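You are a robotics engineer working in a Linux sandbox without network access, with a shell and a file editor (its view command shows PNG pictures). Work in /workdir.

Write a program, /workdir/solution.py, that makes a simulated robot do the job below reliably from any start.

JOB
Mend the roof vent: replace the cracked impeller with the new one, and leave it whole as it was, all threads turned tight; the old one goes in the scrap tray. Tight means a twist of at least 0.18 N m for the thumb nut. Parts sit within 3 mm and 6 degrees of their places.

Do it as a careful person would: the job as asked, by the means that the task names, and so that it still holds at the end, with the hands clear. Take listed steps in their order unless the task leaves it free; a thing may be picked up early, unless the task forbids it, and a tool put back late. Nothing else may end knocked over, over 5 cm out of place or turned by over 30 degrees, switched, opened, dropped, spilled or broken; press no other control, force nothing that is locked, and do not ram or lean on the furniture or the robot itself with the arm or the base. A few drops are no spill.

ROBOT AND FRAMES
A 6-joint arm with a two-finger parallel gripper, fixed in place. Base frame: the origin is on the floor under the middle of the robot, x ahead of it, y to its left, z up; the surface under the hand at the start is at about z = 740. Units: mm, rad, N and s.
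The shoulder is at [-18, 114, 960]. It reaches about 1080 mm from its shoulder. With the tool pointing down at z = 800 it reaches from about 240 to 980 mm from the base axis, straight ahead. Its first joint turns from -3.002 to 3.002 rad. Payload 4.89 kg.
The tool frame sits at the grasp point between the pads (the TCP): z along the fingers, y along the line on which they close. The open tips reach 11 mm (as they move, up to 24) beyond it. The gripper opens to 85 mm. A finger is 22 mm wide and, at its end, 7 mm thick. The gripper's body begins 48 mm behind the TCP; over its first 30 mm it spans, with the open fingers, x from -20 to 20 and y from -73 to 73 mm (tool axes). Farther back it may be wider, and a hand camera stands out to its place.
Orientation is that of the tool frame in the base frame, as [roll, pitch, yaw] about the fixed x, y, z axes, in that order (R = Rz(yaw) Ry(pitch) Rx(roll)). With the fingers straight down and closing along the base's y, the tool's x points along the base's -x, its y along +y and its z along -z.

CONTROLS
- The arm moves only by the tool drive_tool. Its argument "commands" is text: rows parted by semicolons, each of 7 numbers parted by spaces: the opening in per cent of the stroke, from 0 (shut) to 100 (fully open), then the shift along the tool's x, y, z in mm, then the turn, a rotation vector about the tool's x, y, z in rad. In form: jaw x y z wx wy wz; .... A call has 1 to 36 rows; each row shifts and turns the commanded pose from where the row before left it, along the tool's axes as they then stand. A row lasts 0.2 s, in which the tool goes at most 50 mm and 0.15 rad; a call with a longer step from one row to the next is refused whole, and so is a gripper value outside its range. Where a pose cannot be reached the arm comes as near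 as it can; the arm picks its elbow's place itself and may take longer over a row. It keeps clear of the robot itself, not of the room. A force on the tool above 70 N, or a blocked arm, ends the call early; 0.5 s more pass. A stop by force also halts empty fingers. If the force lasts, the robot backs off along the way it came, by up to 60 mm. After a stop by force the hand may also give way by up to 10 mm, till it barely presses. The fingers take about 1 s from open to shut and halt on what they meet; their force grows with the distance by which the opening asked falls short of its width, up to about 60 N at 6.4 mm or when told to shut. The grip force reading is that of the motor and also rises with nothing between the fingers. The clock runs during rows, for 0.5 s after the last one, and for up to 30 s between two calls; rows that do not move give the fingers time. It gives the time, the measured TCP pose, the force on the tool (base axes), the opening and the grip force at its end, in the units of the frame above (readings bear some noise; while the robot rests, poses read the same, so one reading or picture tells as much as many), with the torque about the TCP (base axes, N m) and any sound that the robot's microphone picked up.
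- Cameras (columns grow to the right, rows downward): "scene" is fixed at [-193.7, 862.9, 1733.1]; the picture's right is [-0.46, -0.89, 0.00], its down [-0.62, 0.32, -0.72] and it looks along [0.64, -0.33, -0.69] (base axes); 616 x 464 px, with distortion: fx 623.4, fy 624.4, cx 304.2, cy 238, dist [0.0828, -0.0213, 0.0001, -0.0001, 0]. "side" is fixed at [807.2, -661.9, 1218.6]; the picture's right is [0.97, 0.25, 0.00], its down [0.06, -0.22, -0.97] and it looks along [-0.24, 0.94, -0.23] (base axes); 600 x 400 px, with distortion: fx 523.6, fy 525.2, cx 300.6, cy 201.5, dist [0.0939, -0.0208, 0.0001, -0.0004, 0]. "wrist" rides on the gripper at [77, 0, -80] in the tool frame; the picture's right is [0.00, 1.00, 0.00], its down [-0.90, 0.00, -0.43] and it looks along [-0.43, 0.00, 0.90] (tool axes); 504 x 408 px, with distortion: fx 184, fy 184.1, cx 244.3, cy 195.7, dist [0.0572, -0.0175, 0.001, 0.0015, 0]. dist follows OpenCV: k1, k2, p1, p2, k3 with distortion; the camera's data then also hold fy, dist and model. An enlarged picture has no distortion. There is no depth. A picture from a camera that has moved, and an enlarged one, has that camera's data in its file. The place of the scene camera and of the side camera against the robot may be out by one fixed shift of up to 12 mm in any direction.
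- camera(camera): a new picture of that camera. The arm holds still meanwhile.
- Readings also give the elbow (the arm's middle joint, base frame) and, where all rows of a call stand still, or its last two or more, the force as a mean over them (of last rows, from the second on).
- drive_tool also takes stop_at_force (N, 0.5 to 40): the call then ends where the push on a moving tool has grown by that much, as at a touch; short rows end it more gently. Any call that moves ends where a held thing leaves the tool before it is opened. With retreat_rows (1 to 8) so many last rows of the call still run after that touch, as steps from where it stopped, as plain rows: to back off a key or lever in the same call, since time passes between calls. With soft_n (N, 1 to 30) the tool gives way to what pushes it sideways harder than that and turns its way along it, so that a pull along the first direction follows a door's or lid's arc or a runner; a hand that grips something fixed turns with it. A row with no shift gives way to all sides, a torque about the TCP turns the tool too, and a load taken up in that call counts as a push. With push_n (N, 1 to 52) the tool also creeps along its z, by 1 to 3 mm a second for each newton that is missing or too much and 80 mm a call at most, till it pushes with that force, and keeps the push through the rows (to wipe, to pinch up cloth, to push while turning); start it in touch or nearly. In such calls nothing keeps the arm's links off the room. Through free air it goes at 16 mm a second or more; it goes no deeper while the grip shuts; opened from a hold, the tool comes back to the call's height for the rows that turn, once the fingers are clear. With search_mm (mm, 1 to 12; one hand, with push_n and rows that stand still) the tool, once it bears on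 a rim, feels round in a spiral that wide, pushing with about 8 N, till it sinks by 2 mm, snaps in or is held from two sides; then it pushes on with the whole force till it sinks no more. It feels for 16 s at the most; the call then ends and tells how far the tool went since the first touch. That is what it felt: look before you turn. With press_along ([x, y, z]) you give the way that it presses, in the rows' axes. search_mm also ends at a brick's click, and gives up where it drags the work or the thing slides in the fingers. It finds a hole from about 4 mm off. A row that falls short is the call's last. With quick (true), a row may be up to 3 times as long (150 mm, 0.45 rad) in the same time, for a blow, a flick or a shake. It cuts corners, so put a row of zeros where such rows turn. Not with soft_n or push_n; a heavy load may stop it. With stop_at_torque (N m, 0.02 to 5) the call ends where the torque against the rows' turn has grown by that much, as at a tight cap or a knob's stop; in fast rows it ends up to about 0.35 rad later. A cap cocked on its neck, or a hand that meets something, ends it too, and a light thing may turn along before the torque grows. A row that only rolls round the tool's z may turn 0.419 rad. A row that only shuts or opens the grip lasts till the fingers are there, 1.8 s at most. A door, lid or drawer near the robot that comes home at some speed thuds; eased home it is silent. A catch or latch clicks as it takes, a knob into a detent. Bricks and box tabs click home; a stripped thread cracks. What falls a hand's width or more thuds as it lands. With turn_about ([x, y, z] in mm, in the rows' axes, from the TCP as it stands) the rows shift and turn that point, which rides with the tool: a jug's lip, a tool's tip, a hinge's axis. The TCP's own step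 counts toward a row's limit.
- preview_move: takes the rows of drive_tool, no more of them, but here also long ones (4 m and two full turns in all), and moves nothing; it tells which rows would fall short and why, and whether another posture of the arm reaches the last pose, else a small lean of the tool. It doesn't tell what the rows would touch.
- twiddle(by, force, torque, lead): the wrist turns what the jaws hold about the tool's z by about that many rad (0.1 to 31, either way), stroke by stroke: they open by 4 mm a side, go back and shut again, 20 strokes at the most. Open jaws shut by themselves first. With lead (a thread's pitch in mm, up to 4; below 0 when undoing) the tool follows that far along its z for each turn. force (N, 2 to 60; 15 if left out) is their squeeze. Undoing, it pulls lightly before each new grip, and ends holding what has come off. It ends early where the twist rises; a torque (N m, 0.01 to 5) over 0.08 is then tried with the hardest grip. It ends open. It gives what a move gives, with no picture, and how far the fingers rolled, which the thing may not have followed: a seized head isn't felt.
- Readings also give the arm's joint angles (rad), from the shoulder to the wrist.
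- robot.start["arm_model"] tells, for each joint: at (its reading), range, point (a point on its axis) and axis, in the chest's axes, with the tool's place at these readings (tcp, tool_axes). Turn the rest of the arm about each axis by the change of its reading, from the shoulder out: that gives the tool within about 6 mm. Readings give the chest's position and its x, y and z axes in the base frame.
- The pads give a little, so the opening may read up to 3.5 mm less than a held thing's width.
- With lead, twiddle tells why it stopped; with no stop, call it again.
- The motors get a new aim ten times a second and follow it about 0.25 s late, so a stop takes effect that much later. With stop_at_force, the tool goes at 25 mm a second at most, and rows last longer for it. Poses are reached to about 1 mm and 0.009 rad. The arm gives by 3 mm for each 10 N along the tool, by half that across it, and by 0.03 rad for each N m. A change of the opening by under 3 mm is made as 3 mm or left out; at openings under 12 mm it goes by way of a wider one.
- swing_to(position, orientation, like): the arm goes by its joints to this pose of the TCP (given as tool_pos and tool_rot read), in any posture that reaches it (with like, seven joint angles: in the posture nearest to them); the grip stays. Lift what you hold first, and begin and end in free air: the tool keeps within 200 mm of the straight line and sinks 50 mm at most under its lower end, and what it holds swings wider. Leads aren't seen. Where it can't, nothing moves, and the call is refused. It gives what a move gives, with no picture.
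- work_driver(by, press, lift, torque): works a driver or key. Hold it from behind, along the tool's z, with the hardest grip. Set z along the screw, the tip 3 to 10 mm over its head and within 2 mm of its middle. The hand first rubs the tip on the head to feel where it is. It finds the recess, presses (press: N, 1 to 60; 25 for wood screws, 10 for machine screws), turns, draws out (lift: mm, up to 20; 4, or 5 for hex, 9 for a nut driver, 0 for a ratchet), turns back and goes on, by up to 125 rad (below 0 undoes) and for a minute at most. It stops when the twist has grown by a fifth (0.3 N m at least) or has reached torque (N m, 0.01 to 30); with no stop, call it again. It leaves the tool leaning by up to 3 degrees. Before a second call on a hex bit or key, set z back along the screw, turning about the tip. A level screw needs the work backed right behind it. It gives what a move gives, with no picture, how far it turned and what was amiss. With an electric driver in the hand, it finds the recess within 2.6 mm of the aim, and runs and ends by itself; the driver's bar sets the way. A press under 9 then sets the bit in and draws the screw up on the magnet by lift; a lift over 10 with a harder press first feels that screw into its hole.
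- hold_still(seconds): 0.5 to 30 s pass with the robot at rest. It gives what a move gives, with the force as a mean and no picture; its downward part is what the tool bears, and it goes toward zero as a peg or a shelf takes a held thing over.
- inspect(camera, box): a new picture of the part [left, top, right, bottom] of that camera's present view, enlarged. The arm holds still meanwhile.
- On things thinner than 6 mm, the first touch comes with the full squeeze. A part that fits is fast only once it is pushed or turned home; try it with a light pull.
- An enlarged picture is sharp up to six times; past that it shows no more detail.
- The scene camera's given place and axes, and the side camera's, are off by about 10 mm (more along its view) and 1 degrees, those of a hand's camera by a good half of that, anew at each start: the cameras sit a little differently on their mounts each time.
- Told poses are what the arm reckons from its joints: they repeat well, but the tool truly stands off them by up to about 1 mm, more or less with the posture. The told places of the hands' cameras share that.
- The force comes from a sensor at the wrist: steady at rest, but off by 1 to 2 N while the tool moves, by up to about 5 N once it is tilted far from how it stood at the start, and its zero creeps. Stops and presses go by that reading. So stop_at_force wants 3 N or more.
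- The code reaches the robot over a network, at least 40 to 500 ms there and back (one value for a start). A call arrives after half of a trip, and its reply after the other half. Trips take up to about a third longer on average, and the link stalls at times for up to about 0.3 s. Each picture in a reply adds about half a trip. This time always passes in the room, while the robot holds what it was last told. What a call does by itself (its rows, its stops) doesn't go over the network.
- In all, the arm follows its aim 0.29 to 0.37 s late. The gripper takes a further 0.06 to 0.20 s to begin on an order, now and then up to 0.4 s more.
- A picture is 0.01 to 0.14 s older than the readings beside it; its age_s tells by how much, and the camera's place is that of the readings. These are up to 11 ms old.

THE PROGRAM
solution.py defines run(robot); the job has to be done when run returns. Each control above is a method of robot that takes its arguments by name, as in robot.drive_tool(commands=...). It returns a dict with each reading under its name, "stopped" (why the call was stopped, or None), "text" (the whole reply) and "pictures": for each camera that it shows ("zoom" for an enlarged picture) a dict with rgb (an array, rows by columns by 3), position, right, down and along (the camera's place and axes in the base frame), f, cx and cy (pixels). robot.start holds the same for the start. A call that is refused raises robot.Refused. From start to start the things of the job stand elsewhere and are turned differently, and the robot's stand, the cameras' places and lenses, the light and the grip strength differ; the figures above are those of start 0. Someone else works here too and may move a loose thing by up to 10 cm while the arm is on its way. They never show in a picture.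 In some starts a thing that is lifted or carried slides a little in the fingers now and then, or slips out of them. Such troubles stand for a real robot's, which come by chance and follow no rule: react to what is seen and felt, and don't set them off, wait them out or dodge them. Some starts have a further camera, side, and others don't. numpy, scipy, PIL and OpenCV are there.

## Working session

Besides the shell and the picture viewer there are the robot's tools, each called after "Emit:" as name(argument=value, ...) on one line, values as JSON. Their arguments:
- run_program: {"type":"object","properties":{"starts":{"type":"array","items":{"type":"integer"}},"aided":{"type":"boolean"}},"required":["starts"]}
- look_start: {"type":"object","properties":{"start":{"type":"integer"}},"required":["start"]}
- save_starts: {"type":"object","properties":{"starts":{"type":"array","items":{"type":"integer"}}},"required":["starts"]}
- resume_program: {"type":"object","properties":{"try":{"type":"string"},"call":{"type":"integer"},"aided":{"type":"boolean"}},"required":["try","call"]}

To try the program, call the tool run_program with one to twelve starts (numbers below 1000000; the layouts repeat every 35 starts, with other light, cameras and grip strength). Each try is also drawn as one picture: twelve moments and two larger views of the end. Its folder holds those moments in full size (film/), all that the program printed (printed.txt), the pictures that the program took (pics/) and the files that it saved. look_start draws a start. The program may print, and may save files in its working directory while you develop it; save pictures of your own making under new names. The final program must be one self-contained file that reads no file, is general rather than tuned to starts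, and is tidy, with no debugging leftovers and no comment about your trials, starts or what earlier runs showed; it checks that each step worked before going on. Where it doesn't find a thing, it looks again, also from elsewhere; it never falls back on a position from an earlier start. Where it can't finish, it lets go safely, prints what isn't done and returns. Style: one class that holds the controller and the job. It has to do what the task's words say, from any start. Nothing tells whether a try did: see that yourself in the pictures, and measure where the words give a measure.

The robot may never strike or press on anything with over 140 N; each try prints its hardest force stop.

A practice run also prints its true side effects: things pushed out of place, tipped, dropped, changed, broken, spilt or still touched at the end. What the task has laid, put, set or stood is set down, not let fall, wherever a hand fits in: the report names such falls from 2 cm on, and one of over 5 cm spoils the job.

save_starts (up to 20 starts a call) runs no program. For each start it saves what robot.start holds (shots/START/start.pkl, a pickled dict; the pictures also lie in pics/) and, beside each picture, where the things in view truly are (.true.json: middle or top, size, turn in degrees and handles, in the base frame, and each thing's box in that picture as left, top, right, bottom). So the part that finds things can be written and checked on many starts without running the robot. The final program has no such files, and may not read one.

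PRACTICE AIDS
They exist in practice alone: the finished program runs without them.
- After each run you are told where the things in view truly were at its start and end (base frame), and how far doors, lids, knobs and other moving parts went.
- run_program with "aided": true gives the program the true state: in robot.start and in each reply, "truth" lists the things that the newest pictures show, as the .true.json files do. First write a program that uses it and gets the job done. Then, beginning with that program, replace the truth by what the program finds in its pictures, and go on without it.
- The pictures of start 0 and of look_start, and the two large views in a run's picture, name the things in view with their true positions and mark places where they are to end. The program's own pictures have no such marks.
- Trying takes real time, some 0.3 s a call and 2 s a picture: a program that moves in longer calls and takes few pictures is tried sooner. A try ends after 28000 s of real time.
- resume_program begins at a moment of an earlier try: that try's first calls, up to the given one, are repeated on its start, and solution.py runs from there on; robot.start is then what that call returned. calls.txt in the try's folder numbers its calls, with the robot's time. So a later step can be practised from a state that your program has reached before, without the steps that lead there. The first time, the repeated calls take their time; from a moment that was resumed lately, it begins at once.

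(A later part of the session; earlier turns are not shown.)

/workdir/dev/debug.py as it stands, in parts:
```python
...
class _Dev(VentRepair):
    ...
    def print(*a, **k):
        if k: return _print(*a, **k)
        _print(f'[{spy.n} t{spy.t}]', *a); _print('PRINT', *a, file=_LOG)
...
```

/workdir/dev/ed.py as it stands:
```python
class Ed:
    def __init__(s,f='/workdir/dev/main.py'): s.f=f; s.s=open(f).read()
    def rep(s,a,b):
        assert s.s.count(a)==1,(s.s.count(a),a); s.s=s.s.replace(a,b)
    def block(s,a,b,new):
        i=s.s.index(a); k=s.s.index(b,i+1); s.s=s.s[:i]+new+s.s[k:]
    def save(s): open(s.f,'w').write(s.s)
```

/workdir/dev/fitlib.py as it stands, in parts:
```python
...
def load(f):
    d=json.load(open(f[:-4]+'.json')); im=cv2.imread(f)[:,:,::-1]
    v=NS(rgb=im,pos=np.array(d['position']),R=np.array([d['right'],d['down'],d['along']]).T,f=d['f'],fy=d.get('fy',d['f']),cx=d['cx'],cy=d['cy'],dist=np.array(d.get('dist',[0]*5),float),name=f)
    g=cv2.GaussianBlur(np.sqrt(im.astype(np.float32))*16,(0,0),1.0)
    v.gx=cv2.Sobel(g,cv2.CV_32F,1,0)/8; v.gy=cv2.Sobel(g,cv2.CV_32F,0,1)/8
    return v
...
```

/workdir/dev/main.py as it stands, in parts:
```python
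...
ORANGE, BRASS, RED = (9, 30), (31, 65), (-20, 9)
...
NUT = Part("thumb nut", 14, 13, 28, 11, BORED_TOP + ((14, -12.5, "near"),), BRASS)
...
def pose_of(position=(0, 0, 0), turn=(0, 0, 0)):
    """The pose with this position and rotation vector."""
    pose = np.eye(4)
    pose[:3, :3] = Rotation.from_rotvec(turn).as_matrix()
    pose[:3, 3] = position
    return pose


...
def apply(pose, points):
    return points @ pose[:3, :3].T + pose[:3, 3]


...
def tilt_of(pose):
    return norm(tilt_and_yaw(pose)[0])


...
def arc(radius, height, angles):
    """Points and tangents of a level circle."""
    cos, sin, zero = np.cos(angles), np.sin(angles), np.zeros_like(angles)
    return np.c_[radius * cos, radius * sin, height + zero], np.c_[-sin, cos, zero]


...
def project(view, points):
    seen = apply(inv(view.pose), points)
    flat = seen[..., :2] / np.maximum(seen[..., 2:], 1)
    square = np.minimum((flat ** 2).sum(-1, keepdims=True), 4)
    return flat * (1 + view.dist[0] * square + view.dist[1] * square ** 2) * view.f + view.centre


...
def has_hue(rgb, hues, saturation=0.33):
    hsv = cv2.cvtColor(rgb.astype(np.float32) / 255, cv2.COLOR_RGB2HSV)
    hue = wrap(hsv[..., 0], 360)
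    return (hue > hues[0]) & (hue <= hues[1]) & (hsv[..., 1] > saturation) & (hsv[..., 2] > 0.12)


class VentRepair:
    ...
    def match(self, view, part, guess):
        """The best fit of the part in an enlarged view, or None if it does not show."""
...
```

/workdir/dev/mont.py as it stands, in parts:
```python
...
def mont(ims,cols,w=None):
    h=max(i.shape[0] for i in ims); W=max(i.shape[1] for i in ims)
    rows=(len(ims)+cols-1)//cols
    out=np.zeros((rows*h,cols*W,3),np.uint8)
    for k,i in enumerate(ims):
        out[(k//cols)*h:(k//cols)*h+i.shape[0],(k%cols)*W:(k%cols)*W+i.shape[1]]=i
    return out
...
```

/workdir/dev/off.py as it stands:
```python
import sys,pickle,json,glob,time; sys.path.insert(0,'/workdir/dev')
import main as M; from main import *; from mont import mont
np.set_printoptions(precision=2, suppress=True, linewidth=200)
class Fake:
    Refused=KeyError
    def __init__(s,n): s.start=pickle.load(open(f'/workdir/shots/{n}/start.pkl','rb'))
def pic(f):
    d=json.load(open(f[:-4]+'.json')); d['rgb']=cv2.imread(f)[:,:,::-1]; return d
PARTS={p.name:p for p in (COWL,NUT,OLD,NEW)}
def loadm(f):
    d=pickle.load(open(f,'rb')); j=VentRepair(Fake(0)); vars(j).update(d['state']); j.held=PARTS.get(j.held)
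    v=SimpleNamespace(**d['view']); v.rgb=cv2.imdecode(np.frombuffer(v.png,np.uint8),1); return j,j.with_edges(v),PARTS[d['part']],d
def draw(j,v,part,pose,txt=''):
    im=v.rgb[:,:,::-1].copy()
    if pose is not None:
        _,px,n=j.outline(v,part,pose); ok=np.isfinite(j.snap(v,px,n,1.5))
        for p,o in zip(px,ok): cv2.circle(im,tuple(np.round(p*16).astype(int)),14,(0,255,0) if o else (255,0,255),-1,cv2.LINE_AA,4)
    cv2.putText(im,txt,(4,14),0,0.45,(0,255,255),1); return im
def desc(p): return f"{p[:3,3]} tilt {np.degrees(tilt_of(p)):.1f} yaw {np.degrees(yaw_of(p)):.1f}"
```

Emit:
run_program(starts=[100,101,102,103,104,105,106,107,108,109,110,111], aided=true)

```text
start 100: the program ran to its end; ended at 253 s after 135 calls; force stops 0; side effects: none; picture: runs/024_start100/film.png
truly, at the start (base frame, mm): new impeller middle [418.0, 589.0, 759.0], turned 79.0 degrees; vent cowl middle [633.0, 541.0, 831.0], turned -45.0 degrees; cracked impeller middle [634.0, 540.0, 795.0], turned -45.0 degrees; scrap top [760.0, 400.0, 744.0], turned -45.0 degrees
truly, at the end (base frame, mm): new impeller middle [418.0, 589.0, 759.0], turned 79.0 degrees; thumb nut middle [643.0, 504.0, 788.0], turned 84.0 degrees; vent cowl middle [498.0, 357.0, 782.0], turned -53.0 degrees; cracked impeller middle [634.0, 540.0, 795.0], turned -35.0 degrees; scrap top [760.0, 400.0, 744.0], turned -45.0 degrees; scrap tray middle [760.0, 400.0, 755.0], turned -45.0 degrees; leaflet middle [856.0, 652.0, 873.0], turned -32.0 degrees; lock collar middle [874.0, 294.0, 748.0], turned -45.0 degrees; lock collar middle [827.0, 247.0, 748.0], turned -45.0 degrees; lock collar middle [921.0, 341.0, 748.0], turned -45.0 degrees; lock collar middle [967.0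, 387.0, 748.0], turned -45.0 degrees; yellow valve middle [925.0, 232.0, 779.0], turned -45.0 degrees; red valve middle [887.0, 194.0, 779.0], turned -45.0 degrees; blue valve middle [963.0, 270.0, 779.0], turned -45.0 degrees; valve holder middle [948.0, 255.0, 751.0], turned -45.0 degrees; green valve middle [1001.0, 308.0, 779.0], turned -45.0 degrees
[126 t232.8] DROP thumb nut out 1 -> r 39 z 48 tilt 110

start 101: the program ran to its end; ended at 259 s after 140 calls; force stops 0; side effects: none; picture: runs/024_start101/film.png
truly, at the start (base frame, mm): new impeller middle [410.0, 533.0, 759.0], turned -128.0 degrees; vent cowl middle [562.0, 612.0, 831.0], turned -45.0 degrees; cracked impeller middle [563.0, 611.0, 795.0], turned -45.0 degrees; scrap top [689.0, 470.0, 744.0], turned -45.0 degrees
truly, at the end (base frame, mm): new impeller middle [410.0, 533.0, 759.0], turned -128.0 degrees; thumb nut middle [616.0, 501.0, 747.0], turned -179.0 degrees; vent cowl middle [487.0, 368.0, 782.0], turned -59.0 degrees; cracked impeller middle [563.0, 611.0, 795.0], turned -45.0 degrees; scrap top [699.0, 463.0, 744.0], turned -43.0 degrees; scrap tray middle [699.0, 463.0, 755.0], turned -43.0 degrees; lock collar middle [757.0, 318.0, 748.0], turned -45.0 degrees; lock collar middle [803.0, 365.0, 748.0], turned -45.0 degrees; lock collar middle [850.0, 412.0, 748.0], turned -45.0 degrees; lock collar middle [897.0, 458.0, 748.0], turned -45.0 degrees; red valve middle [816.0, 264.0, 779.0], turned -45.0 degrees; yellow valve middle [854.0, 303.0, 779.0], turned -45.0 degrees; blue valve middle [892.0, 341.0, 779.0], turned -45.0 degrees; leaflet middle [742.0, 814.0, 873.0], turned -35.0 degrees; valve holder middle [877.0, 325.0,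 751.0], turned -45.0 degrees; green valve middle [931.0, 379.0, 779.0], turned -45.0 degrees
[124 t226.7] DROP thumb nut in 2 -> r 121 z 7 tilt 0
[140 t259.2] the thumb nut slipped out of the fingers

start 102: the program ran to its end; ended at 394 s after 212 calls; force stops 0; side effects: none; picture: runs/024_start102/film.png
truly, at the start (base frame, mm): new impeller middle [467.0, 646.0, 759.0], turned 117.0 degrees; vent cowl middle [668.0, 576.0, 831.0], turned -45.0 degrees; cracked impeller middle [669.0, 575.0, 795.0], turned -45.0 degrees; scrap top [795.0, 435.0, 744.0], turned -45.0 degrees
truly, at the end (base frame, mm): new impeller middle [467.0, 646.0, 759.0], turned 117.0 degrees; thumb nut middle [641.0, 557.0, 771.0], turned -105.0 degrees; vent cowl middle [536.0, 388.0, 782.0], turned -53.0 degrees; cracked impeller middle [670.0, 576.0, 795.0], turned -21.0 degrees; scrap top [795.0, 435.0, 744.0], turned -45.0 degrees; scrap tray middle [795.0, 435.0, 755.0], turned -45.0 degrees; leaflet middle [970.0, 697.0, 873.0], turned -42.0 degrees; lock collar middle [909.0, 330.0, 748.0], turned -45.0 degrees; lock collar middle [863.0, 283.0, 748.0], turned -45.0 degrees; lock collar middle [956.0, 376.0, 748.0], turned -45.0 degrees; lock collar middle [1003.0, 423.0, 748.0], turned -45.0 degrees; yellow valve middle [960.0, 267.0, 779.0], turned -45.0 degrees; red valve middle [922.0, 229.0, 779.0], turned -45.0 degrees; blue valve middle [998.0, 305.0, 779.0], turned -45.0 degrees; valve holder middle [983.0, 290.0, 751.0], turned -45.0 degrees
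[124 t220.1] DROP thumb nut out 0 -> r 1 z 88 tilt 0
[152 t274.6] DROP thumb nut in 0 -> r 171 z 7 tilt 0
[175 t322.3] DROP thumb nut out 0 -> r 1 z 88 tilt 0
[203 t375.2] DROP thumb nut out 1 -> r 34 z 31 tilt 90

start 103: the program ran to its end; ended at 238 s after 132 calls; force stops 0; side effects: none; picture: runs/024_start103/film.png
truly, at the start (base frame, mm): new impeller middle [438.0, 734.0, 759.0], turned 28.0 degrees; vent cowl middle [598.0, 647.0, 831.0], turned -45.0 degrees; cracked impeller middle [598.0, 646.0, 795.0], turned -45.0 degrees; scrap top [725.0, 506.0, 744.0], turned -45.0 degrees
truly, at the end (base frame, mm): new impeller middle [438.0, 734.0, 759.0], turned 28.0 degrees; thumb nut middle [642.0, 538.0, 754.0], turned 133.0 degrees; vent cowl middle [462.0, 464.0, 782.0], turned -47.0 degrees; cracked impeller middle [598.0, 646.0, 795.0], turned -45.0 degrees; scrap top [726.0, 504.0, 744.0], turned -44.0 degrees; scrap tray middle [726.0, 504.0, 755.0], turned -44.0 degrees; lock collar middle [792.0, 354.0, 748.0], turned -45.0 degrees; lock collar middle [839.0, 400.0, 748.0], turned -45.0 degrees; lock collar middle [885.0, 447.0, 748.0], turned -45.0 degrees; leaflet middle [796.0, 810.0, 873.0], turned -28.0 degrees; lock collar middle [932.0, 494.0, 748.0], turned -45.0 degrees; red valve middle [851.0, 300.0, 779.0], turned -45.0 degrees; yellow valve middle [890.0, 338.0, 779.0], turned -45.0 degrees; blue valve middle [928.0, 376.0, 779.0], turned -45.0 degrees; valve holder middle [912.0, 361.0, 751.0], turned -45.0 degrees; green valve middle [966.0, 414.0, 779.0], turned -45.0 degrees
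[123 t218.1] DROP thumb nut in 2 -> r 117 z 14 tilt 90

start 104: the program ran to its end; ended at 303 s after 144 calls; force stops 0; side effects: none; picture: runs/024_start104/film.png
truly, at the start (base frame, mm): new impeller middle [488.0, 707.0, 759.0], turned 69.0 degrees; vent cowl middle [597.0, 577.0, 831.0], turned -45.0 degrees; cracked impeller middle [598.0, 576.0, 795.0], turned -45.0 degrees; scrap top [725.0, 435.0, 744.0], turned -45.0 degrees
truly, at the end (base frame, mm): new impeller middle [488.0, 707.0, 759.0], turned 69.0 degrees; thumb nut middle [453.0, 611.0, 747.0], turned -15.0 degrees; vent cowl middle [466.0, 388.0, 782.0], turned -52.0 degrees; cracked impeller middle [598.0, 576.0, 795.0], turned -45.0 degrees; scrap top [725.0, 435.0, 744.0], turned -45.0 degrees; leaflet middle [705.0, 767.0, 873.0], turned -40.0 degrees; scrap tray middle [725.0, 435.0, 755.0], turned -45.0 degrees; lock collar middle [792.0, 283.0, 748.0], turned -45.0 degrees; lock collar middle [838.0, 330.0, 748.0], turned -45.0 degrees
[128 t265.3] DROP thumb nut in 2 -> r 90 z 19 tilt 0
[144 t303.2] the thumb nut slipped out of the fingers

start 105: the program ran to its end; ended at 310 s after 154 calls; force stops 0; side effects: none; picture: runs/024_start105/film.png
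truly, at the start (base frame, mm): new impeller middle [462.0, 475.0, 759.0], turned -95.0 degrees; vent cowl middle [598.0, 576.0, 831.0], turned -45.0 degrees; cracked impeller middle [598.0, 575.0, 795.0], turned -45.0 degrees; scrap top [725.0, 435.0, 744.0], turned -45.0 degrees; scrap tray middle [725.0, 435.0, 755.0], turned -45.0 degrees
truly, at the end (base frame, mm): new impeller middle [469.0, 472.0, 759.0], turned -92.0 degrees; thumb nut middle [602.0, 538.0, 793.0], turned 55.0 degrees; vent cowl middle [538.0, 317.0, 782.0], turned -62.0 degrees; cracked impeller middle [598.0, 575.0, 795.0], turned -54.0 degrees; scrap top [725.0, 435.0, 744.0], turned -45.0 degrees; scrap tray middle [725.0, 435.0, 755.0], turned -45.0 degrees; leaflet middle [789.0, 722.0, 873.0], turned -51.0 degrees; lock collar middle [839.0, 330.0, 748.0], turned -45.0 degrees; lock collar middle [792.0, 283.0, 748.0], turned -45.0 degrees; lock collar middle [885.0, 376.0, 748.0], turned -45.0 degrees; lock collar middle [932.0, 423.0, 748.0], turned -45.0 degrees; yellow valve middle [890.0, 267.0, 779.0], turned -45.0 degrees; red valve middle [851.0, 229.0, 779.0], turned -45.0 degrees; blue valve middle [928.0, 305.0, 779.0], turned -45.0 degrees; valve holder middle [912.0, 290.0, 751.0], turned -45.0 degrees; green valve middle [966.0, 344.0, 779.0], turned -45.0 degrees
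[124 t240.8] DROP thumb nut in 0 -> r 161 z 7 tilt 0
[145 t289.3] DROP thumb nut in 4 -> r 39 z 53 tilt 135

start 106: the program ran to its end; ended at 263 s after 136 calls; force stops 0; side effects: none; picture: runs/024_start106/film.png
truly, at the start (base frame, mm): new impeller middle [357.0, 739.0, 759.0], turned -54.0 degrees; vent cowl middle [491.0, 612.0, 831.0], turned -45.0 degrees; cracked impeller middle [492.0, 611.0, 795.0], turned -45.0 degrees; scrap top [619.0, 470.0, 744.0], turned -45.0 degrees; red valve middle [745.0, 265.0, 779.0], turned -45.0 degrees; lock collar middle [686.0, 318.0, 748.0], turned -45.0 degrees; yellow valve middle [783.0, 303.0, 779.0], turned -45.0 degrees
truly, at the end (base frame, mm): new impeller middle [357.0, 739.0, 759.0], turned -54.0 degrees; thumb nut middle [488.0, 575.0, 789.0], turned 74.0 degrees; vent cowl middle [376.0, 407.0, 782.0], turned -49.0 degrees; cracked impeller middle [492.0, 611.0, 795.0], turned -55.0 degrees; scrap top [619.0, 470.0, 744.0], turned -45.0 degrees; scrap tray middle [619.0, 470.0, 755.0], turned -45.0 degrees; leaflet middle [626.0, 832.0, 873.0], turned -47.0 degrees; lock collar middle [732.0, 365.0, 748.0], turned -45.0 degrees; lock collar middle [686.0, 318.0, 748.0], turned -45.0 degrees; lock collar middle [779.0, 412.0, 748.0], turned -45.0 degrees; lock collar middle [826.0, 459.0, 748.0], turned -45.0 degrees; yellow valve middle [783.0, 303.0, 779.0], turned -45.0 degrees; red valve middle [745.0, 265.0, 779.0], turned -45.0 degrees; blue valve middle [822.0, 341.0, 779.0], turned -45.0 degrees; valve holder middle [806.0, 326.0, 751.0], turned -45.0 degrees; green valve middle [860.0, 379.0, 779.0], turned -45.0 degrees
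[127 t243.0] DROP thumb nut out 1 -> r 37 z 49 tilt 110

start 107: the program ran to its end; ended at 249 s after 137 calls; force stops 0; side effects: none; picture: runs/024_start107/film.png
truly, at the start (base frame, mm): new impeller middle [538.0, 726.0, 759.0], turned 45.0 degrees; vent cowl middle [704.0, 612.0, 831.0], turned -45.0 degrees; cracked impeller middle [705.0, 611.0, 795.0], turned -45.0 degrees; scrap top [831.0, 470.0, 744.0], turned -45.0 degrees
truly, at the end (base frame, mm): new impeller middle [538.0, 726.0, 759.0], turned 45.0 degrees; thumb nut middle [669.0, 586.0, 790.0], turned -17.0 degrees; vent cowl middle [568.0, 428.0, 782.0], turned -51.0 degrees; cracked impeller middle [705.0, 611.0, 795.0], turned -40.0 degrees; scrap top [831.0, 470.0, 744.0], turned -45.0 degrees; scrap tray middle [831.0, 470.0, 755.0], turned -45.0 degrees; leaflet middle [930.0, 728.0, 873.0], turned -50.0 degrees; lock collar middle [898.0, 318.0, 748.0], turned -45.0 degrees; lock collar middle [945.0, 365.0, 748.0], turned -45.0 degrees; lock collar middle [991.0, 412.0, 748.0], turned -45.0 degrees; lock collar middle [1038.0, 458.0, 748.0], turned -45.0 degrees; red valve middle [957.0, 264.0, 779.0], turned -45.0 degrees
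[128 t230.0] DROP thumb nut out 1 -> r 44 z 50 tilt 76

start 108: the program ran to its end; ended at 229 s after 125 calls; force stops 0; side effects: none; picture: runs/024_start108/film.png
truly, at the start (base frame, mm): new impeller middle [410.0, 746.0, 759.0], turned 128.0 degrees; vent cowl middle [562.0, 683.0, 831.0], turned -45.0 degrees; cracked impeller middle [563.0, 682.0, 795.0], turned -45.0 degrees; scrap top [689.0, 541.0, 744.0], turned -45.0 degrees
truly, at the end (base frame, mm): 
[125 t228.4] DROP thumb nut out 1 -> None

start 109: the program ran to its end; ended at 365 s after 165 calls; force stops 0; side effects: none; picture: runs/024_start109/film.png
truly, at the start (base frame, mm): new impeller middle [558.0, 758.0, 759.0], turned 161.0 degrees; vent cowl middle [704.0, 612.0, 831.0], turned -45.0 degrees; cracked impeller middle [705.0, 611.0, 795.0], turned -45.0 degrees; scrap top [831.0, 470.0, 744.0], turned -45.0 degrees
truly, at the end (base frame, mm): new impeller middle [558.0, 758.0, 759.0], turned 161.0 degrees; thumb nut middle [588.0, 529.0, 754.0], turned -77.0 degrees; vent cowl middle [572.0, 424.0, 782.0], turned -52.0 degrees; cracked impeller middle [705.0, 611.0, 795.0], turned -45.0 degrees; scrap top [831.0, 470.0, 744.0], turned -45.0 degrees; scrap tray middle [831.0, 470.0, 755.0], turned -45.0 degrees; lock collar middle [898.0, 318.0, 748.0], turned -45.0 degrees; lock collar middle [945.0, 365.0, 748.0], turned -45.0 degrees; leaflet middle [873.0, 864.0, 873.0], turned -41.0 degrees; lock collar middle [991.0, 412.0, 748.0], turned -45.0 degrees
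[128 t276.3] DROP thumb nut out 0 -> r 1 z 87 tilt 0
[156 t340.9] DROP thumb nut in 3 -> r 142 z 13 tilt 90

start 110: the program ran to its end; ended at 269 s after 131 calls; force stops 0; side effects: none; picture: runs/024_start110/film.png
truly, at the start (base frame, mm): new impeller middle [450.0, 483.0, 759.0], turned 97.0 degrees; vent cowl middle [668.0, 506.0, 831.0], turned -45.0 degrees; cracked impeller middle [669.0, 505.0, 795.0], turned -45.0 degrees; scrap top [795.0, 364.0, 744.0], turned -45.0 degrees
truly, at the end (base frame, mm): new impeller middle [450.0, 483.0, 759.0], turned 97.0 degrees; thumb nut middle [630.0, 499.0, 771.0], turned -116.0 degrees; vent cowl middle [541.0, 314.0, 782.0], turned -55.0 degrees; cracked impeller middle [669.0, 505.0, 795.0], turned -60.0 degrees; scrap top [795.0, 364.0, 744.0], turned -45.0 degrees; scrap tray middle [795.0, 364.0, 755.0], turned -45.0 degrees; leaflet middle [861.0, 672.0, 873.0], turned -45.0 degrees; lock collar middle [909.0, 259.0, 748.0], turned -45.0 degrees; lock collar middle [956.0, 305.0, 748.0], turned -45.0 degrees; lock collar middle [1003.0, 352.0, 748.0], turned -45.0 degrees
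[122 t246.5] DROP thumb nut out 1 -> r 40 z 30 tilt 90

start 111: the program ran to its end; ended at 293 s after 157 calls; force stops 0; side effects: none; picture: runs/024_start111/film.png
truly, at the start (base frame, mm): new impeller middle [510.0, 721.0, 759.0], turned -9.0 degrees; vent cowl middle [668.0, 647.0, 831.0], turned -45.0 degrees; cracked impeller middle [669.0, 646.0, 795.0], turned -45.0 degrees; scrap top [795.0, 506.0, 744.0], turned -45.0 degrees
truly, at the end (base frame, mm): new impeller middle [510.0, 721.0, 759.0], turned -9.0 degrees; thumb nut middle [687.0, 679.0, 789.0], turned 21.0 degrees; vent cowl middle [538.0, 442.0, 782.0], turned -36.0 degrees; cracked impeller middle [669.0, 646.0, 795.0], turned -46.0 degrees; scrap top [795.0, 506.0, 744.0], turned -45.0 degrees; leaflet middle [846.0, 834.0, 873.0], turned -34.0 degrees; scrap tray middle [795.0, 506.0, 755.0], turned -45.0 degrees; lock collar middle [956.0, 447.0, 748.0], turned -45.0 degrees; lock collar middle [909.0, 400.0, 748.0], turned -45.0 degrees; lock collar middle [1003.0, 494.0, 748.0], turned -45.0 degrees; lock collar middle [863.0, 354.0, 748.0], turned -45.0 degrees; blue valve middle [998.0, 376.0, 779.0], turned -45.0 degrees; yellow valve middle [960.0, 338.0, 779.0], turned -45.0 degrees; green valve middle [1037.0, 414.0, 779.0], turned -45.0 degrees; valve holder middle [983.0, 361.0, 751.0], turned -45.0 degrees
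[127 t228.3] DROP thumb nut in 2 -> r 158 z 7 tilt 0
[148 t274.4] DROP thumb nut out 0 -> r 37 z 49 tilt 113
```

```bash
cd /workdir/dev; python3 - <<'E'
from off import *
ims=[]
for s in (100,105,106,107,111,102,110,103,109):
    fs=sorted(glob.glob(f'/workdir/runs/024_start{s}/m*.pkl'))[-4:]
    for f in fs[1:3]:
        j,v,part,d=loadm(f); ims.append(cv2.resize(draw(j,v,part,None,f'{s} {f[-7:-4]} tilt {d["truth"]["tilt"]}'),None,fx=.62,fy=.62,interpolation=cv2.INTER_AREA))
cv2.imwrite('/tmp/a.png',mont(ims,6))
E
```

```text
(no output)
```

View /tmp/a.png

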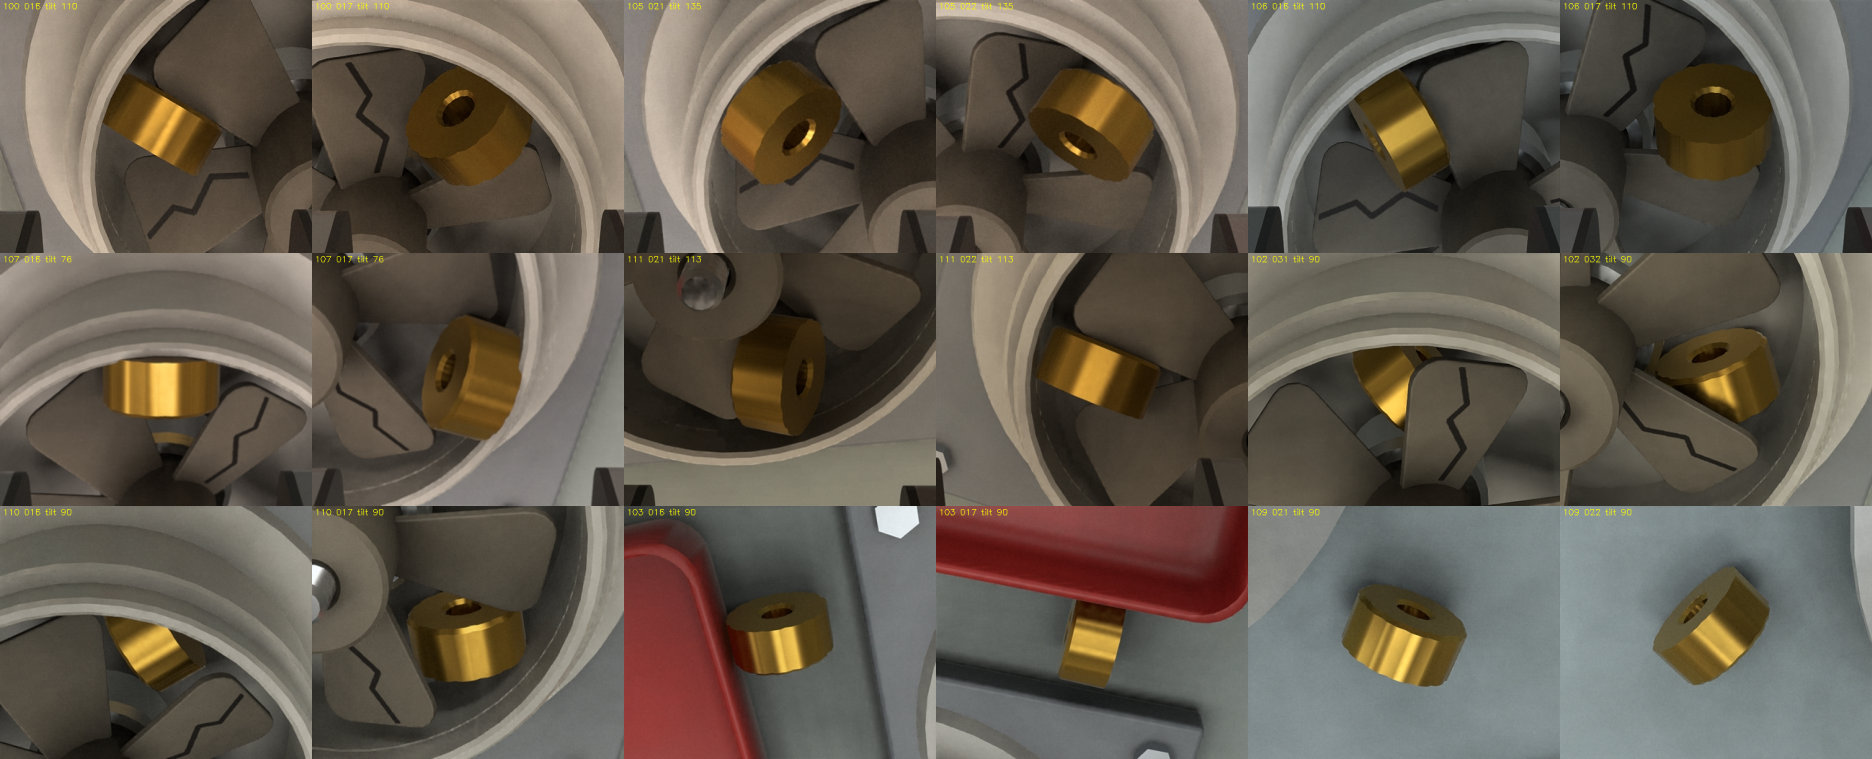

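```bash
cd /workdir/dev; cat > t8.py <<'E'
from off import *
ANG=np.arange(0,2*np.pi,np.pi/16)
DIRS=arc(1,0,ANG)[0][:,:2]
def extents(view):
    mask=cv2.morphologyEx(has_hue(cv2.blur(view.rgb,(3,3)),BRASS,0.5).astype(np.uint8),cv2.MORPH_OPEN,np.ones((5,5)))
    n,labels,stats,_=cv2.connectedComponentsWithStats(cv2.dilate(mask,np.ones((9,9))))
    if n<2: return None,mask
    m=(labels==stats[1:,cv2.CC_STAT_AREA].argmax()+1)&(mask>0)
    return (np.argwhere(m)[:,::-1]@DIRS.T).max(0),m
def fit(views,guess):
    seen=[(v,extents(v)[0]) for v in views]; seen=[(v,e) for v,e in seen if e is not None]
    rims=np.vstack([arc(14,z,ANG)[0] for z in (-6.5,6.5)])
    def misfit(x):
        pts=apply(pose_of(x[:3],(*x[3:],0)),rims)
        err=np.concatenate([((project(v,pts)@DIRS.T).max(0)-e)*norm(guess-v.pose[:3,3])/v.f[0] for v,e in seen])
        return np.where(err>0,np.log1p(abs(err)*2)/2,err)
    sols=[least_squares(misfit,(*guess,*t),loss='soft_l1',f_scale=0.5,x_scale=(1,1,1,.1,.1)) for t in [(0.1,0.1)]+[1.3*d for d in DIRS[::4]]]
    b=min(sols,key=lambda s:s.cost)
    return pose_of(b.x[:3],(*b.x[3:],0)),np.median(abs(b.fun)),np.mean(abs(b.fun)<0.7)
if __name__=='__main__':
  ims=[]
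  for s in range(100,112):
    fs=sorted(glob.glob(f'/workdir/runs/024_start{s}/m*.pkl')); ds=[loadm(f) for f in fs]
    i=0
    while i<len(ds)-3:
        g=ds[i:i+4]
        if all(x[2]==NUT and not x[0].held and np.allclose(x[3]['guess'],g[0][3]['guess']) and x[3]['truth'] for x in g):
            tr=g[0][3]['truth']; c=np.array(tr['centre']); t0=time.time()
            p,med,good=fit([x[1] for x in g],c+(10,-10,-15))
            print(s,fs[i][-7:-4],'err',p[:3,3]-c,'tilt %.0f true %d'%(np.degrees(tilt_of(p)),tr['tilt']),'med %.2f good %.2f'%(med,good),'cpu %.1f'%(time.time()-t0),'q',[x[3]['q'] and round(x[3]['q'],2) for x in g])
            if tr['tilt']>20:
              for x in g:
                v=x[1]; im=v.rgb[:,:,::-1].copy(); m=extents(v)[1]; cs,_=cv2.findContours(m.astype(np.uint8),0,1); cv2.drawContours(im,cs,-1,(255,0,255),2)
                for z in (-6.5,6.5): cv2.polylines(im,[project(v,apply(p,arc(14,z,ANG)[0])).astype(np.int32)],True,(0,255,0),2)
                ims.append(cv2.resize(im,None,fx=.45,fy=.45,interpolation=cv2.INTER_AREA))
            i+=4
        else: i+=1
  cv2.imwrite('/tmp/a.png',mont(ims,8))
E
python3 t8.py
```

```text
100 015 err [-0.64  0.56 -0.57] tilt 71 true 110 med 0.31 good 0.81 cpu 0.2 q [None, None, None, None]
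101 015 err [ 0.26 -0.1  -2.12] tilt 171 true 0 med 0.29 good 0.88 cpu 0.2 q [np.float64(0.86), np.float64(0.91), np.float64(0.86), np.float64(0.91)]
102 015 err [-0.22  1.14 -1.37] tilt 2 true 0 med 0.21 good 1.00 cpu 0.2 q [np.float64(0.9), np.float64(0.91), np.float64(0.92), np.float64(0.86)]
102 020 err [-0.35  0.9  -1.57] tilt 8 true 0 med 0.48 good 0.70 cpu 0.2 q [np.float64(0.86), np.float64(0.9), np.float64(0.9), np.float64(0.9)]
102 025 err [-0.33  1.14 -1.49] tilt 1 true 0 med 0.19 good 1.00 cpu 0.2 q [np.float64(0.88), np.float64(0.91), np.float64(0.92), np.float64(0.91)]
102 030 err [0.52 0.69 2.14] tilt 118 true 90 med 1.03 good 0.28 cpu 0.3 q [None, None, None, None]
103 015 err [ 1.06 -0.26 -0.84] tilt 88 true 90 med 0.33 good 0.70 cpu 0.2 q [None, None, None, None]
104 015 err [ 0.45 -0.73 -1.09] tilt 11 true 0 med 0.37 good 0.77 cpu 0.2 q [np.float64(0.9), np.float64(0.9), np.float64(0.89), np.float64(0.92)]
105 015 err [ 0.26  0.49 -1.19] tilt 175 true 0 med 0.47 good 0.67 cpu 0.2 q [np.float64(0.9), np.float64(0.91), np.float64(0.86), np.float64(0.91)]
105 020 err [-0.16  0.31 -0.21] tilt 47 true 135 med 0.25 good 0.92 cpu 0.2 q [None, None, None, None]
106 015 err [ 0.95 -0.23 -1.67] tilt 74 true 110 med 0.32 good 0.78 cpu 0.2 q [None, None, None, None]
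107 015 err [-0.24  0.87 -1.32] tilt 77 true 76 med 0.36 good 0.70 cpu 0.2 q [None, None, None, None]
109 015 err [-0.55  0.06 -0.95] tilt 179 true 0 med 0.25 good 0.99 cpu 0.2 q [np.float64(0.88), np.float64(0.92), np.float64(0.89), np.float64(0.91)]
109 020 err [ 0.83  0.92 -0.76] tilt 86 true 90 med 0.46 good 0.69 cpu 0.2 q [None, None, None, None]
110 015 err [-0.14 -0.51 -0.22] tilt 89 true 90 med 0.63 good 0.53 cpu 0.2 q [None, None, None, None]
111 015 err [0.22 0.88 0.14] tilt 31 true 0 med 0.52 good 0.62 cpu 0.2 q [None, None, np.float64(0.69), np.float64(0.8)]
111 020 err [-0.01  0.27 -0.98] tilt 69 true 113 med 0.16 good 0.91 cpu 0.2 q [None, None, None, None]
```

View /tmp/a.png

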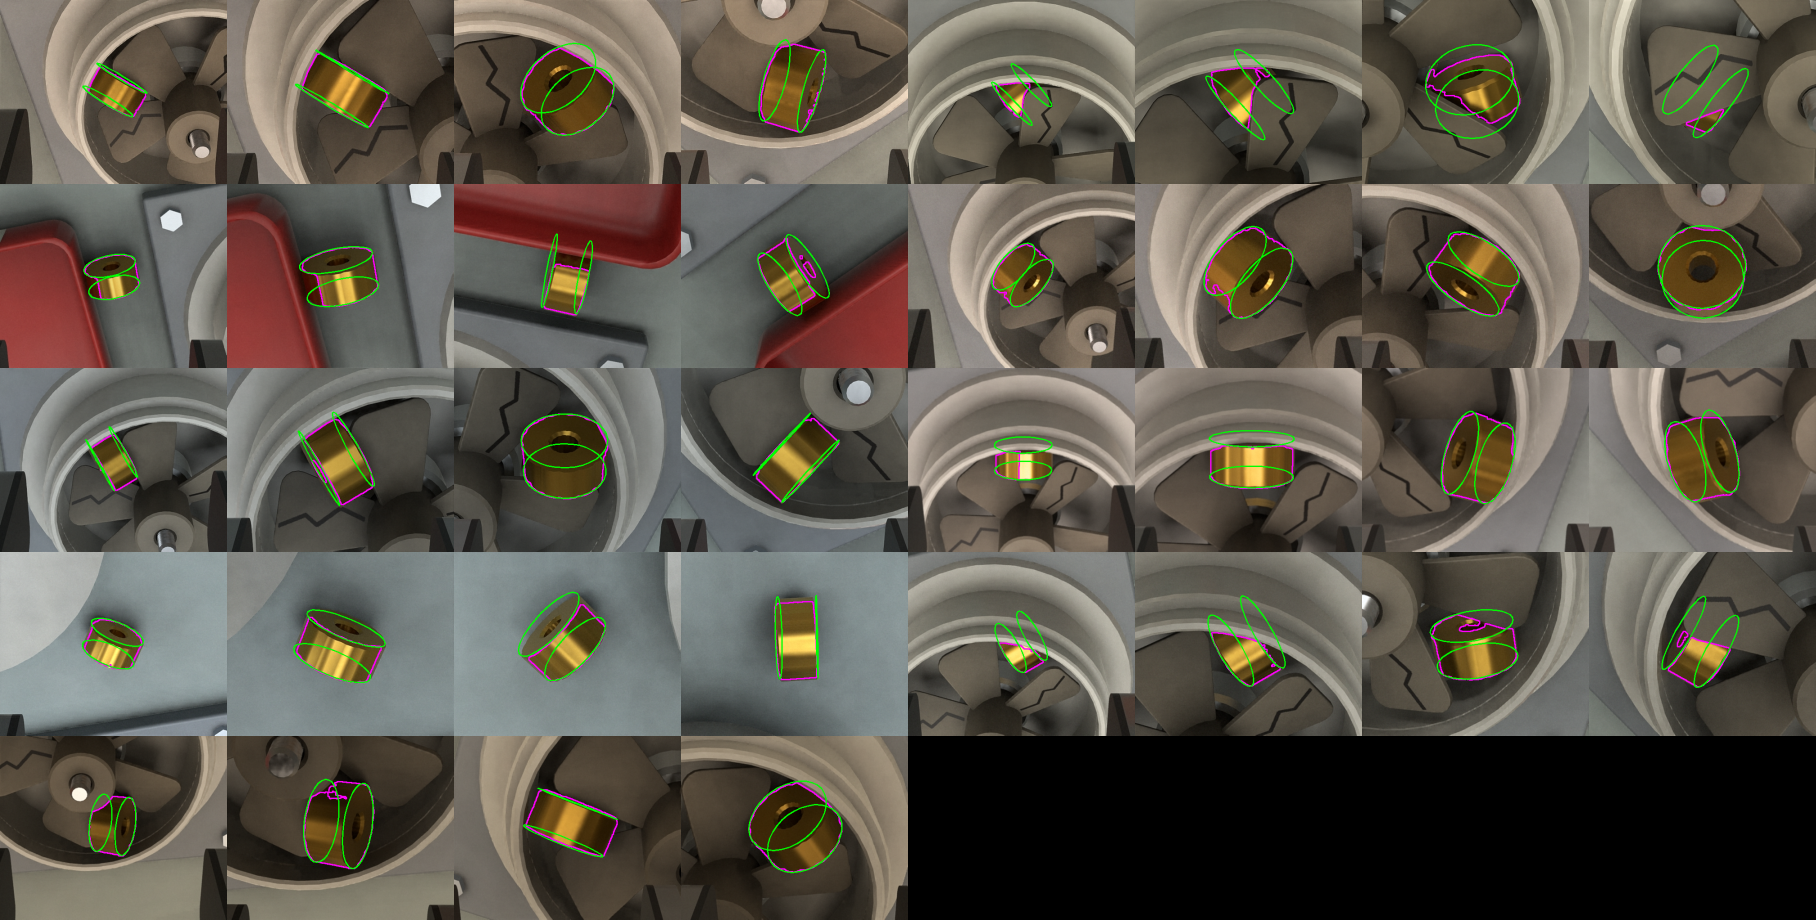

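```bash
cd /workdir/dev; cat > e5.py <<'E'
from ed import Ed
e=Ed()
e.block("# radius and height: the whole part.","COWL_RIM =",'''# radius and height: the whole part. waist: the width of the cylinder that is gripped. bite: how
# far the fingertips reach down it. rings: its circular edges as (radius, height, the half that
# shows). skirt: what stands out below. hues: its colour in degrees, or None for dull and dark.
Part = namedtuple("Part", "name radius height waist bite rings skirt hues")
BORE = ((5.3, 0, "all"), (4.3, -1.1, "far"))
BORED_TOP = BORE + ((13, 0, "all"), (14, -1.1, "near"))
KNOB = ((13.1, 0, "all"), (14.9, -2.2, "far"), (14.9, -21.4, "near"))
ORANGE, BRASS, RED = (9, 30), (31, 65), (-20, 9)
COWL = Part("cowl", 74, 85, 30, 19, KNOB, "rim", None)
NUT = Part("thumb nut", 14, 13, 28, 11, BORED_TOP + ((14, -12.5, "near"),), None, BRASS)
UPTURNED_NUT = NUT._replace(rings=BORE + ((13.85, 0, "all"), (14, -12, "near")))  # no chamfer
OLD = Part("cracked impeller", 47, 38, 28, 16, BORED_TOP, "blades", None)
NEW = Part("new impeller", 47, 38, 28, 16, BORED_TOP, "blades", ORANGE)
''')
e.rep("""        if part == NUT:
            return []
        if part == COWL:
            return [arc(""","""        if not part.skirt:
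            return []
        if part.skirt == "rim":
            return [arc(""")
e.rep("outer and part in (OLD, NEW)])","outer and part.skirt == \"blades\"])")
e.rep("return SimpleNamespace(pose=pose, quality=quality, view=view,","return SimpleNamespace(model=part, pose=pose, quality=quality, view=view,")
e.rep("if fit and part != NUT:","if fit and part.skirt:")
e.save()
E
python3 e5.py; cat > t9.py <<'E'
from off import *
up=[];fl=[]
for f in sorted(glob.glob('/workdir/runs/022_start15/m*.pkl')+glob.glob('/workdir/runs/021_start20/m*.pkl')+glob.glob('/workdir/runs/023_start2*/m*.pkl')+glob.glob('/workdir/runs/023_start37/m*.pkl')+glob.glob('/workdir/runs/024_*/m*.pkl')):
    d=pickle.load(open(f,'rb')); tr=d['truth']
    if d['part']!='thumb nut' or not tr or norm(d['guess'][:2,3]-tr['centre'][:2])>20: continue
    j,v,part,d=loadm(f); a,b=(j.match(v,m,d['guess']) for m in (NUT,UPTURNED_NUT)); qa,qb=(x.quality if x else 0 for x in (a,b))
    dist=norm(v.pose[:3,3]-d['guess'][:3,3])
    if tr['tilt']>170: print('FLIP',f[14:],'d %.0f  %.2f %.2f'%(dist,qa,qb),b and b.pose[2,3]-tr['foot_top_z'][1])
    elif tr['tilt']>20:
        if qa or qb: print('EDGE',f[14:],tr['tilt'],'%.2f %.2f'%(qa,qb))
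    else:
        up.append((dist,qa,qb))
        if qa-qb<0.08: print('UP',f[14:],'d %.0f  %.2f %.2f'%(dist,qa,qb))
up=np.array(up); print(len(up),np.percentile(up,[1,10,50,90,99],axis=0))
E
python3 t9.py
```

```text
FLIP 021_start20/m018.pkl d 275  0.63 0.86 -0.06056788021044213
FLIP 021_start20/m019.pkl d 150  0.68 0.95 -0.33862816275359364
FLIP 021_start20/m020.pkl d 150  0.62 0.96 -0.513122319734066
FLIP 021_start20/m032.pkl d 150  0.63 0.96 -0.39657220494882495
FLIP 021_start20/m033.pkl d 113  0.55 0.85 -0.69554242655704
FLIP 021_start20/m034.pkl d 106  0.68 0.89 -1.1145899835213413
FLIP 021_start20/m035.pkl d 150  0.68 0.91 -0.22192613887943935
FLIP 021_start20/m036.pkl d 113  0.67 0.89 -1.8578012473448098
FLIP 021_start20/m037.pkl d 124  0.57 0.93 -1.2573673756171502
FLIP 021_start20/m038.pkl d 150  0.62 0.92 -0.491957335520965
FLIP 021_start20/m039.pkl d 114  0.62 0.83 -0.48465542351743807
FLIP 021_start20/m040.pkl d 115  0.65 0.88 -1.2381078103882146
FLIP 021_start20/m041.pkl d 150  0.62 0.90 -1.257705987650752
FLIP 021_start20/m042.pkl d 113  0.67 0.84 -1.0372183098170353
FLIP 021_start20/m043.pkl d 116  0.70 0.89 -1.1281498574264788
FLIP 021_start20/m044.pkl d 150  0.62 0.91 -1.1221149935927315
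FLIP 021_start20/m045.pkl d 113  0.64 0.81 -1.113726237245487
FLIP 021_start20/m046.pkl d 115  0.68 0.89 -2.189482192780247
FLIP 021_start20/m047.pkl d 149  0.64 0.92 -1.3120793972354932
FLIP 021_start20/m048.pkl d 150  0.62 0.88 -1.2383668575403135
FLIP 022_start15/m034.pkl d 334  0.70 0.92 0.596467806716646
FLIP 022_start15/m035.pkl d 289  0.00 0.84 0.7924387100325703
FLIP 022_start15/m037.pkl d 368  0.55 0.83 0.13839774161681362
FLIP 022_start15/m038.pkl d 282  0.75 0.86 0.7604830520654104
FLIP 022_start15/m039.pkl d 158  0.00 0.86 0.4243638168095458
FLIP 022_start15/m041.pkl d 272  0.66 0.88 1.4955694105648263
FLIP 022_start15/m042.pkl d 280  0.00 0.85 0.7226680237650953
FLIP 022_start15/m044.pkl d 282  0.62 0.88 1.4106758024207693
FLIP 022_start15/m045.pkl d 281  0.57 0.85 0.576431109548821
FLIP 022_start15/m046.pkl d 157  0.55 0.81 -0.21806674795675463
FLIP 022_start15/m047.pkl d 159  0.65 0.92 0.477606024071747
FLIP 022_start15/m048.pkl d 161  0.64 0.91 0.5495455387247148
FLIP 022_start15/m049.pkl d 160  0.57 0.87 0.23966732376129585
FLIP 022_start15/m050.pkl d 161  0.62 0.82 0.8284875041561008
FLIP 022_start15/m051.pkl d 160  0.00 0.71 -0.24063856752070478
FLIP 022_start15/m057.pkl d 368  0.00 0.00 None
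FLIP 022_start15/m065.pkl d 276  0.64 0.84 1.8243093481281676
FLIP 022_start15/m066.pkl d 278  0.62 0.85 0.8635804184690414
FLIP 022_start15/m067.pkl d 160  0.00 0.65 1.0225490078106532
FLIP 022_start15/m074.pkl d 1174  0.67 0.87 -7.721545926081262
FLIP 022_start15/m076.pkl d 161  0.00 0.72 1.5569025158556542
FLIP 022_start15/m077.pkl d 160  0.62 0.87 0.027845431180139713
FLIP 022_start15/m078.pkl d 159  0.00 0.67 1.318393942151829
FLIP 022_start15/m084.pkl d 367  0.00 0.00 None
FLIP 022_start15/m092.pkl d 277  0.61 0.89 0.49877367227713876
FLIP 022_start15/m093.pkl d 278  0.59 0.85 0.5088386367204976
FLIP 022_start15/m094.pkl d 160  0.00 0.70 0.48498142347466455
FLIP 022_start15/m100.pkl d 1174  0.66 0.86 -7.669178670578162
FLIP 022_start15/m101.pkl d 288  0.56 0.84 0.1657042836970959
UP 023_start37/m015.pkl d 274  0.83 0.83
UP 023_start37/m017.pkl d 286  0.80 0.73
UP 023_start37/m018.pkl d 274  0.82 0.77
UP 023_start37/m019.pkl d 272  0.00 0.00
UP 023_start37/m029.pkl d 273  0.83 0.80
UP 023_start37/m031.pkl d 275  0.81 0.78
UP 023_start37/m033.pkl d 273  0.81 0.81
UP 023_start37/m035.pkl d 268  0.82 0.80
UP 023_start37/m052.pkl d 275  0.83 0.81
UP 023_start37/m055.pkl d 275  0.80 0.77
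UP 023_start37/m062.pkl d 337  0.83 0.82
UP 023_start37/m063.pkl d 274  0.81 0.80
UP 024_start101/m015.pkl d 294  0.86 0.79
UP 024_start101/m018.pkl d 200  0.91 0.83
UP 024_start101/m019.pkl d 152  0.90 0.82
UP 024_start102/m020.pkl d 296  0.86 0.78
UP 024_start102/m021.pkl d 203  0.90 0.82
EDGE 024_start105/m023.pkl 135 0.00 0.64
UP 024_start111/m015.pkl d 293  0.00 0.00
UP 024_start111/m016.pkl d 200  0.00 0.00
UP 024_start111/m017.pkl d 199  0.69 0.65
130 [[113.23   0.     0.  ]
 [117.67   0.82   0.67]
 [154.65   0.91   0.74]
 [274.89   0.94   0.81]
 [377.9    0.96   0.83]]
```

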